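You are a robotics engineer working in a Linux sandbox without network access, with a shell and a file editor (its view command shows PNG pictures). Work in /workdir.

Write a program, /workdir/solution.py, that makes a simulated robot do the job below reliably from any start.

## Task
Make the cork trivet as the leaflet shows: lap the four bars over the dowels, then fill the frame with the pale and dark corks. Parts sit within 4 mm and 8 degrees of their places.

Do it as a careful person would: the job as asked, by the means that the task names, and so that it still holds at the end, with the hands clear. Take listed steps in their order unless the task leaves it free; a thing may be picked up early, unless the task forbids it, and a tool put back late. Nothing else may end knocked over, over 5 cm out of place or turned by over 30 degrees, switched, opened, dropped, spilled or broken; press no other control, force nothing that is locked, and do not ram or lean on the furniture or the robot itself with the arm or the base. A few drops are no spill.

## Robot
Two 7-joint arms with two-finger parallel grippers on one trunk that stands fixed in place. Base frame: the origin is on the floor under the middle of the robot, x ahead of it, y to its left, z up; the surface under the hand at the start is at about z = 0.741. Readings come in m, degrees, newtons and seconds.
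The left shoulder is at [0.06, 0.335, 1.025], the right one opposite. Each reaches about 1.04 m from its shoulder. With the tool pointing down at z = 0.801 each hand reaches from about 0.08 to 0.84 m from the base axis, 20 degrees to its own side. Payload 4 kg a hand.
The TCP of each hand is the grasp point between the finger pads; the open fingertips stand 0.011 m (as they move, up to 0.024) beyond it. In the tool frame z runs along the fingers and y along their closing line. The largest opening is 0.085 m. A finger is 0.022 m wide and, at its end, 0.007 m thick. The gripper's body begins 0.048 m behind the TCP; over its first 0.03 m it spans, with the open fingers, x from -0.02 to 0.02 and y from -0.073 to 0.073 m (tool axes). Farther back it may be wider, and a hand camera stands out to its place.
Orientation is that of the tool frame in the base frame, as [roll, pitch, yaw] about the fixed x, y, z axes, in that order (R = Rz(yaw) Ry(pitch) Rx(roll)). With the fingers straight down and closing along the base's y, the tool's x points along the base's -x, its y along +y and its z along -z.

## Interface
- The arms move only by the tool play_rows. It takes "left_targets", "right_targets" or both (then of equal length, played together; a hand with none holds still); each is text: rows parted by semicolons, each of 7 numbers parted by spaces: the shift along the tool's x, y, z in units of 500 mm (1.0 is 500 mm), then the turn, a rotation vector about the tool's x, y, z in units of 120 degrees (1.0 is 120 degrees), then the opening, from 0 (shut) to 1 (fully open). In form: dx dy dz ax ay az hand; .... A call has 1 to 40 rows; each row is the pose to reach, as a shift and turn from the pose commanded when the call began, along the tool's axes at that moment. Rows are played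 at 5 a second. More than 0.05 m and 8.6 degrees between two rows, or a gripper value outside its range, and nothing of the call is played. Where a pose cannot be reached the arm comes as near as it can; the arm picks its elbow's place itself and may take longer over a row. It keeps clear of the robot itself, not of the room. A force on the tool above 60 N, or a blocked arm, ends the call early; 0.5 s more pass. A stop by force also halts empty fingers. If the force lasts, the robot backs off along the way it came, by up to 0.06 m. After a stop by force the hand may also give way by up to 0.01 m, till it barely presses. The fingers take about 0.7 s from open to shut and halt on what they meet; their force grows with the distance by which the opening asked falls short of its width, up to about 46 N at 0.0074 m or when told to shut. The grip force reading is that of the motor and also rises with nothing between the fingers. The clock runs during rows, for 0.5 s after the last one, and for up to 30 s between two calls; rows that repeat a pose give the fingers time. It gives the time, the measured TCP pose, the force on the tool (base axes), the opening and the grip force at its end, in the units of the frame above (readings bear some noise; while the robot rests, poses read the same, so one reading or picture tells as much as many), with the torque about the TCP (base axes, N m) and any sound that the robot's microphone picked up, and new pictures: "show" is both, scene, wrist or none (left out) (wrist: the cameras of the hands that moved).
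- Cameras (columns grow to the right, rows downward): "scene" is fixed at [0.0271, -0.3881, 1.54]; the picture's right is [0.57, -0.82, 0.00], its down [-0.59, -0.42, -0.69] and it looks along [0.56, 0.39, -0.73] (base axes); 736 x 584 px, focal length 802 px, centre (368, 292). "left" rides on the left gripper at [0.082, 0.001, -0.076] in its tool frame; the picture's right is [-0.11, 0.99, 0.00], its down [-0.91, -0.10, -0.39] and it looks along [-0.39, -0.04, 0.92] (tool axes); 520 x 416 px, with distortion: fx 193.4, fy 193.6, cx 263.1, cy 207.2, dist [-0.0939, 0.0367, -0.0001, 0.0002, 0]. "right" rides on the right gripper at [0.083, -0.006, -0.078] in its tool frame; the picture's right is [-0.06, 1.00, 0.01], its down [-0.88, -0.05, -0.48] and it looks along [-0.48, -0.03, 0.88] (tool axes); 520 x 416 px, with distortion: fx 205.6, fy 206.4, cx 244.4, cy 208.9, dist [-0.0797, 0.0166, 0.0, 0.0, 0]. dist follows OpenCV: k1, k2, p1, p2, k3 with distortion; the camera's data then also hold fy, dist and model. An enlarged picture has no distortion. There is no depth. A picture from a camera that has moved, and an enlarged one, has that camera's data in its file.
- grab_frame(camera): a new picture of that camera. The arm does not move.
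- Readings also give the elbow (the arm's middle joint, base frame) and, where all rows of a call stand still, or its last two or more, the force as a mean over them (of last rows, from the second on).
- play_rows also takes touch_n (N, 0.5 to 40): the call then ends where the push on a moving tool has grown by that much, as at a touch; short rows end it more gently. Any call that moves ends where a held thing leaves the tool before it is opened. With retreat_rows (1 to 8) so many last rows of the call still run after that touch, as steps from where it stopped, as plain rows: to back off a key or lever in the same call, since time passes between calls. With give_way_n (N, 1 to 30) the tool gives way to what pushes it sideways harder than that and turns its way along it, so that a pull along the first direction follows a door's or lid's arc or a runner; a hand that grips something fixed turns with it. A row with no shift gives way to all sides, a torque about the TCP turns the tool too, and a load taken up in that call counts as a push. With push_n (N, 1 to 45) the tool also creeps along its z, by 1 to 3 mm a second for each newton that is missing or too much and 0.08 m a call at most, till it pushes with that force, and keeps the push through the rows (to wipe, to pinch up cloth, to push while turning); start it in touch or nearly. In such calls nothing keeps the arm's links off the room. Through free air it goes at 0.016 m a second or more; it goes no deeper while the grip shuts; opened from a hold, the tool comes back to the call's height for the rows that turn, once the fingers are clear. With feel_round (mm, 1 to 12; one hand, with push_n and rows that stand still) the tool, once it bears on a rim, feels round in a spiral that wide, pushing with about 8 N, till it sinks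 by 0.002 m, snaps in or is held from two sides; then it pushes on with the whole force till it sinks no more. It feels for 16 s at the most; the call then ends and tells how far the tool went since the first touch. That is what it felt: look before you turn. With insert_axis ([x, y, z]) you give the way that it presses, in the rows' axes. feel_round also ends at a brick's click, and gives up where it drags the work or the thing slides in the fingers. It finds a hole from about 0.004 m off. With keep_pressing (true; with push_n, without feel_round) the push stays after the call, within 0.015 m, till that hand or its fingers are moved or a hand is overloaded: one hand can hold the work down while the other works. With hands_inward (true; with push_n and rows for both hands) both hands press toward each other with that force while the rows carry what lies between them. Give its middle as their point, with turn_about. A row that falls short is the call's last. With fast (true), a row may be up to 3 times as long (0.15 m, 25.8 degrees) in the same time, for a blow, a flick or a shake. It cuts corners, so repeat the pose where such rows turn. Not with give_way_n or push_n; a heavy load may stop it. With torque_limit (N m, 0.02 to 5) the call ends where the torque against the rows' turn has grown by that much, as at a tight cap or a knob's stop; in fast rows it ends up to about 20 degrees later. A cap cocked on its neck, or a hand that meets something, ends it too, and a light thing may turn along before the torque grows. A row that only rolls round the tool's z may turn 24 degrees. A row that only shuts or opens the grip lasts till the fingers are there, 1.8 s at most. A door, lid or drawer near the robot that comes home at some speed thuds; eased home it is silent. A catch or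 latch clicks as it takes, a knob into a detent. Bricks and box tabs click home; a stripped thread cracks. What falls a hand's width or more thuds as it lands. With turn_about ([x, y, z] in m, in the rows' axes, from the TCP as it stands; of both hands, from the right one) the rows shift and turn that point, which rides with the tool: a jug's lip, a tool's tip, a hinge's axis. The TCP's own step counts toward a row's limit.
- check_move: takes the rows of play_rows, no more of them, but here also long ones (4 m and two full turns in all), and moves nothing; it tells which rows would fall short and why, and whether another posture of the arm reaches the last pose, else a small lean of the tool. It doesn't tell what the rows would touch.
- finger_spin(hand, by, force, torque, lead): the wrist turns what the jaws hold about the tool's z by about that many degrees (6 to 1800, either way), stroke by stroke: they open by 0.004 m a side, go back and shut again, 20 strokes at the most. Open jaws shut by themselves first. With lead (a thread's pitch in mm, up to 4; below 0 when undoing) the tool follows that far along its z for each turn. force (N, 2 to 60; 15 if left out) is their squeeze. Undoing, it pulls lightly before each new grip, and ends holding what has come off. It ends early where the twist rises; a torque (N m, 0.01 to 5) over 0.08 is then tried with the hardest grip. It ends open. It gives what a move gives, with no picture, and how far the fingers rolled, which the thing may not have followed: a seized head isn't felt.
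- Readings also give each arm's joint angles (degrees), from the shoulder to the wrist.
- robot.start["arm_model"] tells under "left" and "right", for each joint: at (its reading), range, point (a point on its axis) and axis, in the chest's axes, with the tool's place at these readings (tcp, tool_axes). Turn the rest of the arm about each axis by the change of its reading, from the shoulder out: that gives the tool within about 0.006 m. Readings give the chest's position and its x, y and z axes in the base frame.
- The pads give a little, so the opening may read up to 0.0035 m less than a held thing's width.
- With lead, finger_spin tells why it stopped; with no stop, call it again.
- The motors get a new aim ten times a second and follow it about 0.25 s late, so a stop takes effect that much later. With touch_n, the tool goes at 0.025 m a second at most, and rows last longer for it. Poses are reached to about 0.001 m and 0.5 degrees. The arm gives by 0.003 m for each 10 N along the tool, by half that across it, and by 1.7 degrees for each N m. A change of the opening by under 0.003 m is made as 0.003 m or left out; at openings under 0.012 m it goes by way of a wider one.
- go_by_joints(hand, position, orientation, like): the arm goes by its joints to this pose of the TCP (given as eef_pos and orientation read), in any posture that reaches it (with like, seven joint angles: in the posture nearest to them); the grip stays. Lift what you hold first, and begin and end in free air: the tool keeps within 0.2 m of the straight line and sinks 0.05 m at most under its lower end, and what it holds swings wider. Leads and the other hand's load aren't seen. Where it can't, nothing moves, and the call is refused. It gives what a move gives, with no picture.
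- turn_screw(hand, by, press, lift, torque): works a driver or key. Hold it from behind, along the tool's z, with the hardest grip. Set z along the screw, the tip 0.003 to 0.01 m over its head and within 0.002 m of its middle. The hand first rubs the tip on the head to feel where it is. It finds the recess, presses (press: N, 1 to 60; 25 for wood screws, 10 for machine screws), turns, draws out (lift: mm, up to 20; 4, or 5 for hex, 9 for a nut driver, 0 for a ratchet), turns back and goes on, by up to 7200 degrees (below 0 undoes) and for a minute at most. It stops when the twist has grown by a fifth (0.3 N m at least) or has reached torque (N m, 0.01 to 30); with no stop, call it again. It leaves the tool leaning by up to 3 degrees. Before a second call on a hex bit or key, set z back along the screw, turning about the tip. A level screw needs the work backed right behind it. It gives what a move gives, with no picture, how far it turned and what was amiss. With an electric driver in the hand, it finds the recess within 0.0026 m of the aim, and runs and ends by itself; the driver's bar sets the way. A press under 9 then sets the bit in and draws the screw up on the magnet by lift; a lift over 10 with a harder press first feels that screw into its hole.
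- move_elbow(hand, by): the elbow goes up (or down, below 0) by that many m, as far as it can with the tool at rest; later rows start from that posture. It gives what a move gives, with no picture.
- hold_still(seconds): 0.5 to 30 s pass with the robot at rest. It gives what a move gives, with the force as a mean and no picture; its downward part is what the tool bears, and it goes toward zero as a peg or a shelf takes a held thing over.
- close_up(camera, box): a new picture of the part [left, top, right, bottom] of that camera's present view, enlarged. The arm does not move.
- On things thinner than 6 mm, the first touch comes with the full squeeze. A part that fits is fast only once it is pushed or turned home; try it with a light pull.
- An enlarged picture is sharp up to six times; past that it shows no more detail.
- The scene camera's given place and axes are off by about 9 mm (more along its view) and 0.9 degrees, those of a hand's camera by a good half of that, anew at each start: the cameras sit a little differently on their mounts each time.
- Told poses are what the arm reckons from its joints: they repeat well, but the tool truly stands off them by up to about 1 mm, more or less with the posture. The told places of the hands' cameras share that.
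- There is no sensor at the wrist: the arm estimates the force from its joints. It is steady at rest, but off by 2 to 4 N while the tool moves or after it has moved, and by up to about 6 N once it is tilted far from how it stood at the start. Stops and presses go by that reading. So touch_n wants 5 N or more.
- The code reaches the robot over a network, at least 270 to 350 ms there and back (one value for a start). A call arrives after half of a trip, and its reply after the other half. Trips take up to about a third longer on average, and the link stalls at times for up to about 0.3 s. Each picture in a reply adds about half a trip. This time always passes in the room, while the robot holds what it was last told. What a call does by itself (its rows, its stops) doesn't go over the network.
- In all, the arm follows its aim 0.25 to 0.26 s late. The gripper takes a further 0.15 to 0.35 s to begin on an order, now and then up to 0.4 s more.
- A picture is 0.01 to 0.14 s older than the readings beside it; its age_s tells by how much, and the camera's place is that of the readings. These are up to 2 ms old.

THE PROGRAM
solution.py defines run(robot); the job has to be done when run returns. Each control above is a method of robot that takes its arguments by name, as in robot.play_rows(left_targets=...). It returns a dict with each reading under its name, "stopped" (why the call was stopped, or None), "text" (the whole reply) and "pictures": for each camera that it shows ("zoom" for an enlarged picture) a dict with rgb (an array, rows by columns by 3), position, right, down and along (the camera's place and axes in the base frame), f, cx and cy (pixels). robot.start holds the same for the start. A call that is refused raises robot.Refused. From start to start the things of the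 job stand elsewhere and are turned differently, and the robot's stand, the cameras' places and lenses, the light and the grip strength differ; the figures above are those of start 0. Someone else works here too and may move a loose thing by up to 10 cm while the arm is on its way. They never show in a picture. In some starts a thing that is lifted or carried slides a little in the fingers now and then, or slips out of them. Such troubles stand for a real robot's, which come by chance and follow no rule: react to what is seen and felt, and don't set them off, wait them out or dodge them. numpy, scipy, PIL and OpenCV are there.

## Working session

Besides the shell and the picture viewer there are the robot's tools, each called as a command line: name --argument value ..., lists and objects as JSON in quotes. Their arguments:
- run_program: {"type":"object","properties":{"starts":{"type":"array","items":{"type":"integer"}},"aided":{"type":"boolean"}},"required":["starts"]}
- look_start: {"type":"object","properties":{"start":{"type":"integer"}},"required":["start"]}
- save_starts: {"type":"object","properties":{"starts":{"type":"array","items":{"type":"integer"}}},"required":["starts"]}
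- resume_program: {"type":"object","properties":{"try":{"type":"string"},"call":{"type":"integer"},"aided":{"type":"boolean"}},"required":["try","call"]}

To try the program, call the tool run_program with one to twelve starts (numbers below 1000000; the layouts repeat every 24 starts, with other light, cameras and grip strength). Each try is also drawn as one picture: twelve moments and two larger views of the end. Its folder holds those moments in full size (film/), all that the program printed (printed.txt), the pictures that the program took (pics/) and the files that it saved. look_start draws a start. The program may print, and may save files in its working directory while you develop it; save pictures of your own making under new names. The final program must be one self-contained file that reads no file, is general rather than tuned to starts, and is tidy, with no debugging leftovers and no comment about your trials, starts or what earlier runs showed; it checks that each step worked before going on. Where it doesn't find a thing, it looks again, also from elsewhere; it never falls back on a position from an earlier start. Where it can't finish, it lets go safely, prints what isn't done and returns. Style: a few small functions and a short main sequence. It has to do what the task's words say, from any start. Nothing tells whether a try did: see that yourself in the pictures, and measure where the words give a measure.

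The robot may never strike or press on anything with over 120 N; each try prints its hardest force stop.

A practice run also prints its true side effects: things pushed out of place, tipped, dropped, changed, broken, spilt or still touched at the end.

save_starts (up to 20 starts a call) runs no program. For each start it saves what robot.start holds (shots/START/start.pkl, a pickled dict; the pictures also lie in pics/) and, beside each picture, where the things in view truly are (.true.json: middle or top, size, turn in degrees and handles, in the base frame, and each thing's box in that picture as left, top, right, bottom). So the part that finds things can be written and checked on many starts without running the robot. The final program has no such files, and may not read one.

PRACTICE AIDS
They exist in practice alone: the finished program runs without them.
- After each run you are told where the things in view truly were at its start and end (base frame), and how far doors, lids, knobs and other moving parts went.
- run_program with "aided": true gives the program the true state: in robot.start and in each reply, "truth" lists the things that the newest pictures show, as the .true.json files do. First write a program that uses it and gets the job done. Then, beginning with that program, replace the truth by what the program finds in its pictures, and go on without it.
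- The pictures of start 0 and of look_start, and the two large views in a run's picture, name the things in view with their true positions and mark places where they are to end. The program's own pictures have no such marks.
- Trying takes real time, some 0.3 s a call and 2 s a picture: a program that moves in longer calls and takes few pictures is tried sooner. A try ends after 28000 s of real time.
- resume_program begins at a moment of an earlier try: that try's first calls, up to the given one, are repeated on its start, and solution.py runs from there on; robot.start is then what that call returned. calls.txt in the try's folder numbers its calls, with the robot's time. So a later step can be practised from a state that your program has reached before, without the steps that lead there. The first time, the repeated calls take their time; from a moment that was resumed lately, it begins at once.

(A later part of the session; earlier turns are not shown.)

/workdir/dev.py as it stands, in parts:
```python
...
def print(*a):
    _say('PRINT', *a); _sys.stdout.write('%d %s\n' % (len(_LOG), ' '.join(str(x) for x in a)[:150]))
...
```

View /workdir/tmp/m1.png

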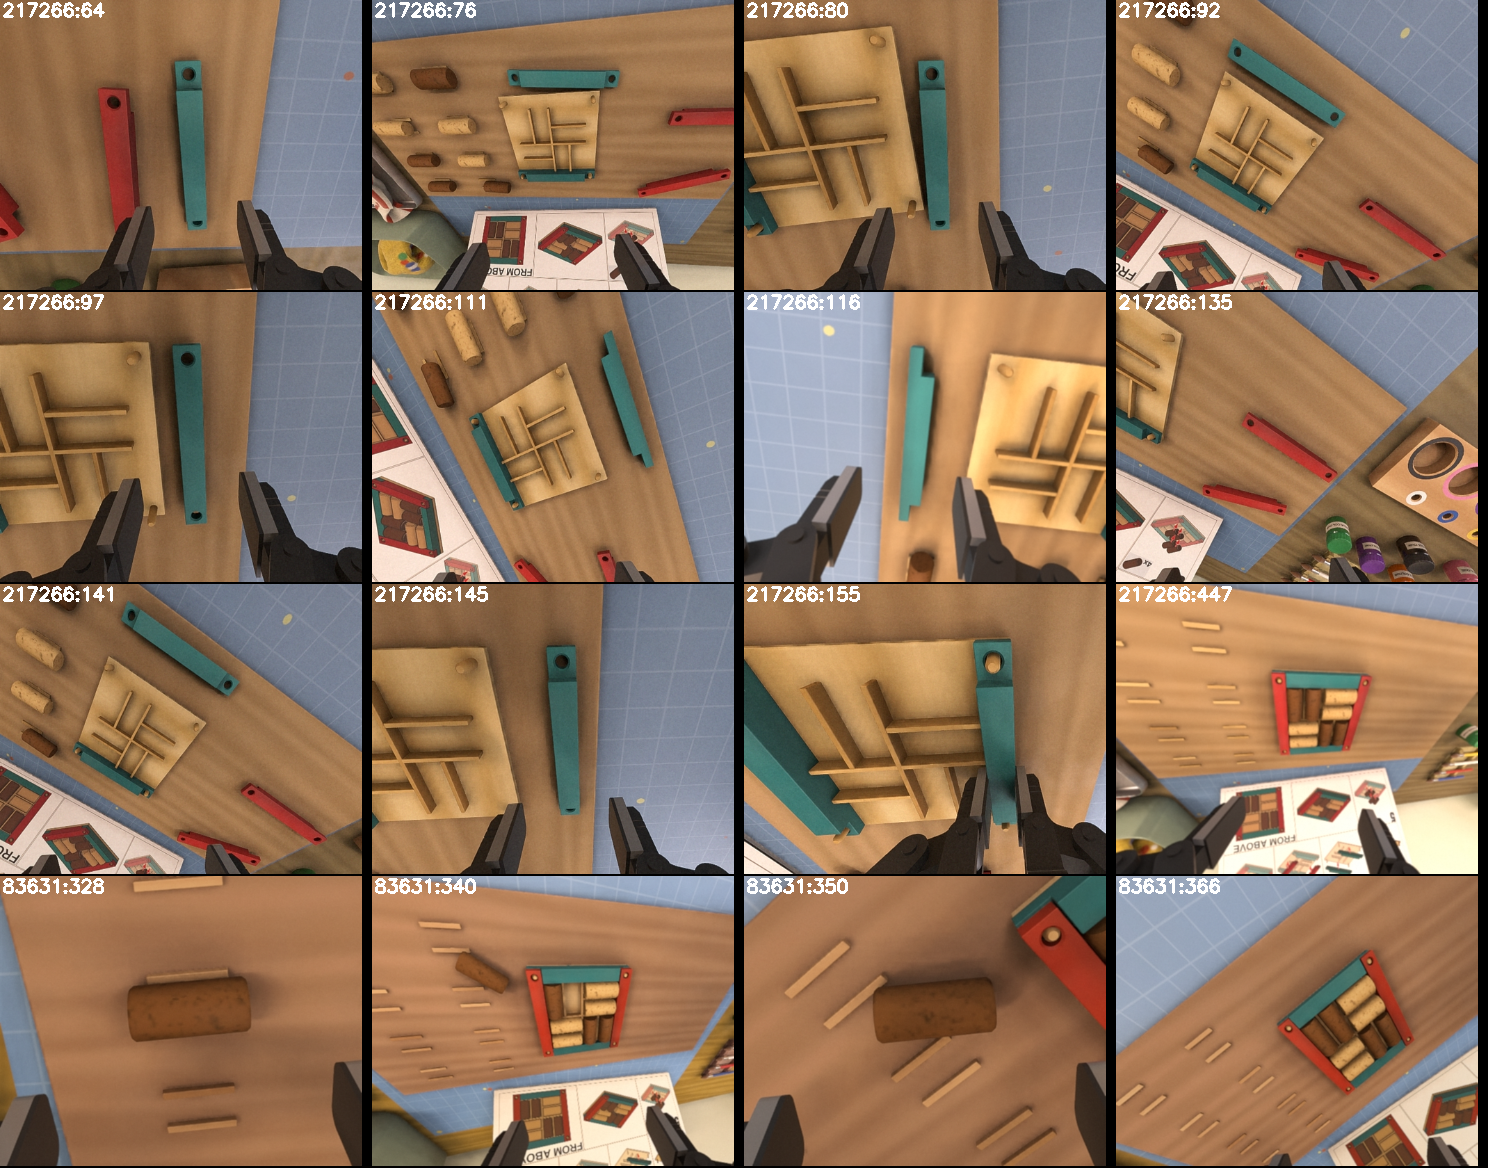

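```bash
cd /workdir && md5sum solution.py old/final_v6.py && grep -n "^import\|^from" solution.py && grep -n "#" solution.py | grep -v -- "------"; grep -ciE "truth|pickle|open\(|debug|trial" solution.py
```

```text
75666f0b0036eb6296dc0c7afc04ad25  solution.py
75666f0b0036eb6296dc0c7afc04ad25  old/final_v6.py
5:import functools
6:import itertools
7:import operator
8:import random
9:from collections import namedtuple
11:import cv2
12:import numpy as np
13:from scipy.spatial.transform import Rotation
19:# The kit's nominal measures; they are scaled by its size, which is measured on the base.
417:# Each kind's colour against the board's, as ranges of log(green), log(red / green), log(green / blue).
594:# How much wider than the part the fingers open, how far the part may fall, and its greatest slant.
697:FAIR, GOOD, SURE = 0.42, 0.57, 0.65  # how well a model fits, as the share of its edges that were found
927:# Where to look for parts, from the base: ahead, and toward the side on which they are likeliest.
930:# Aims for a bar in mm, along it and inward; its holes leave more room outward.
0
```

```bash
cd /workdir && md5sum solution.py old/final_v6.py && wc -l solution.py && python3 -c "import ast;ast.parse(open('solution.py').read());print('parses')" && grep -nE "open\(|truth|pickle|imwrite|\.save\(" solution.py
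```

```text
75666f0b0036eb6296dc0c7afc04ad25  solution.py
75666f0b0036eb6296dc0c7afc04ad25  old/final_v6.py
1159 solution.py
parses
```

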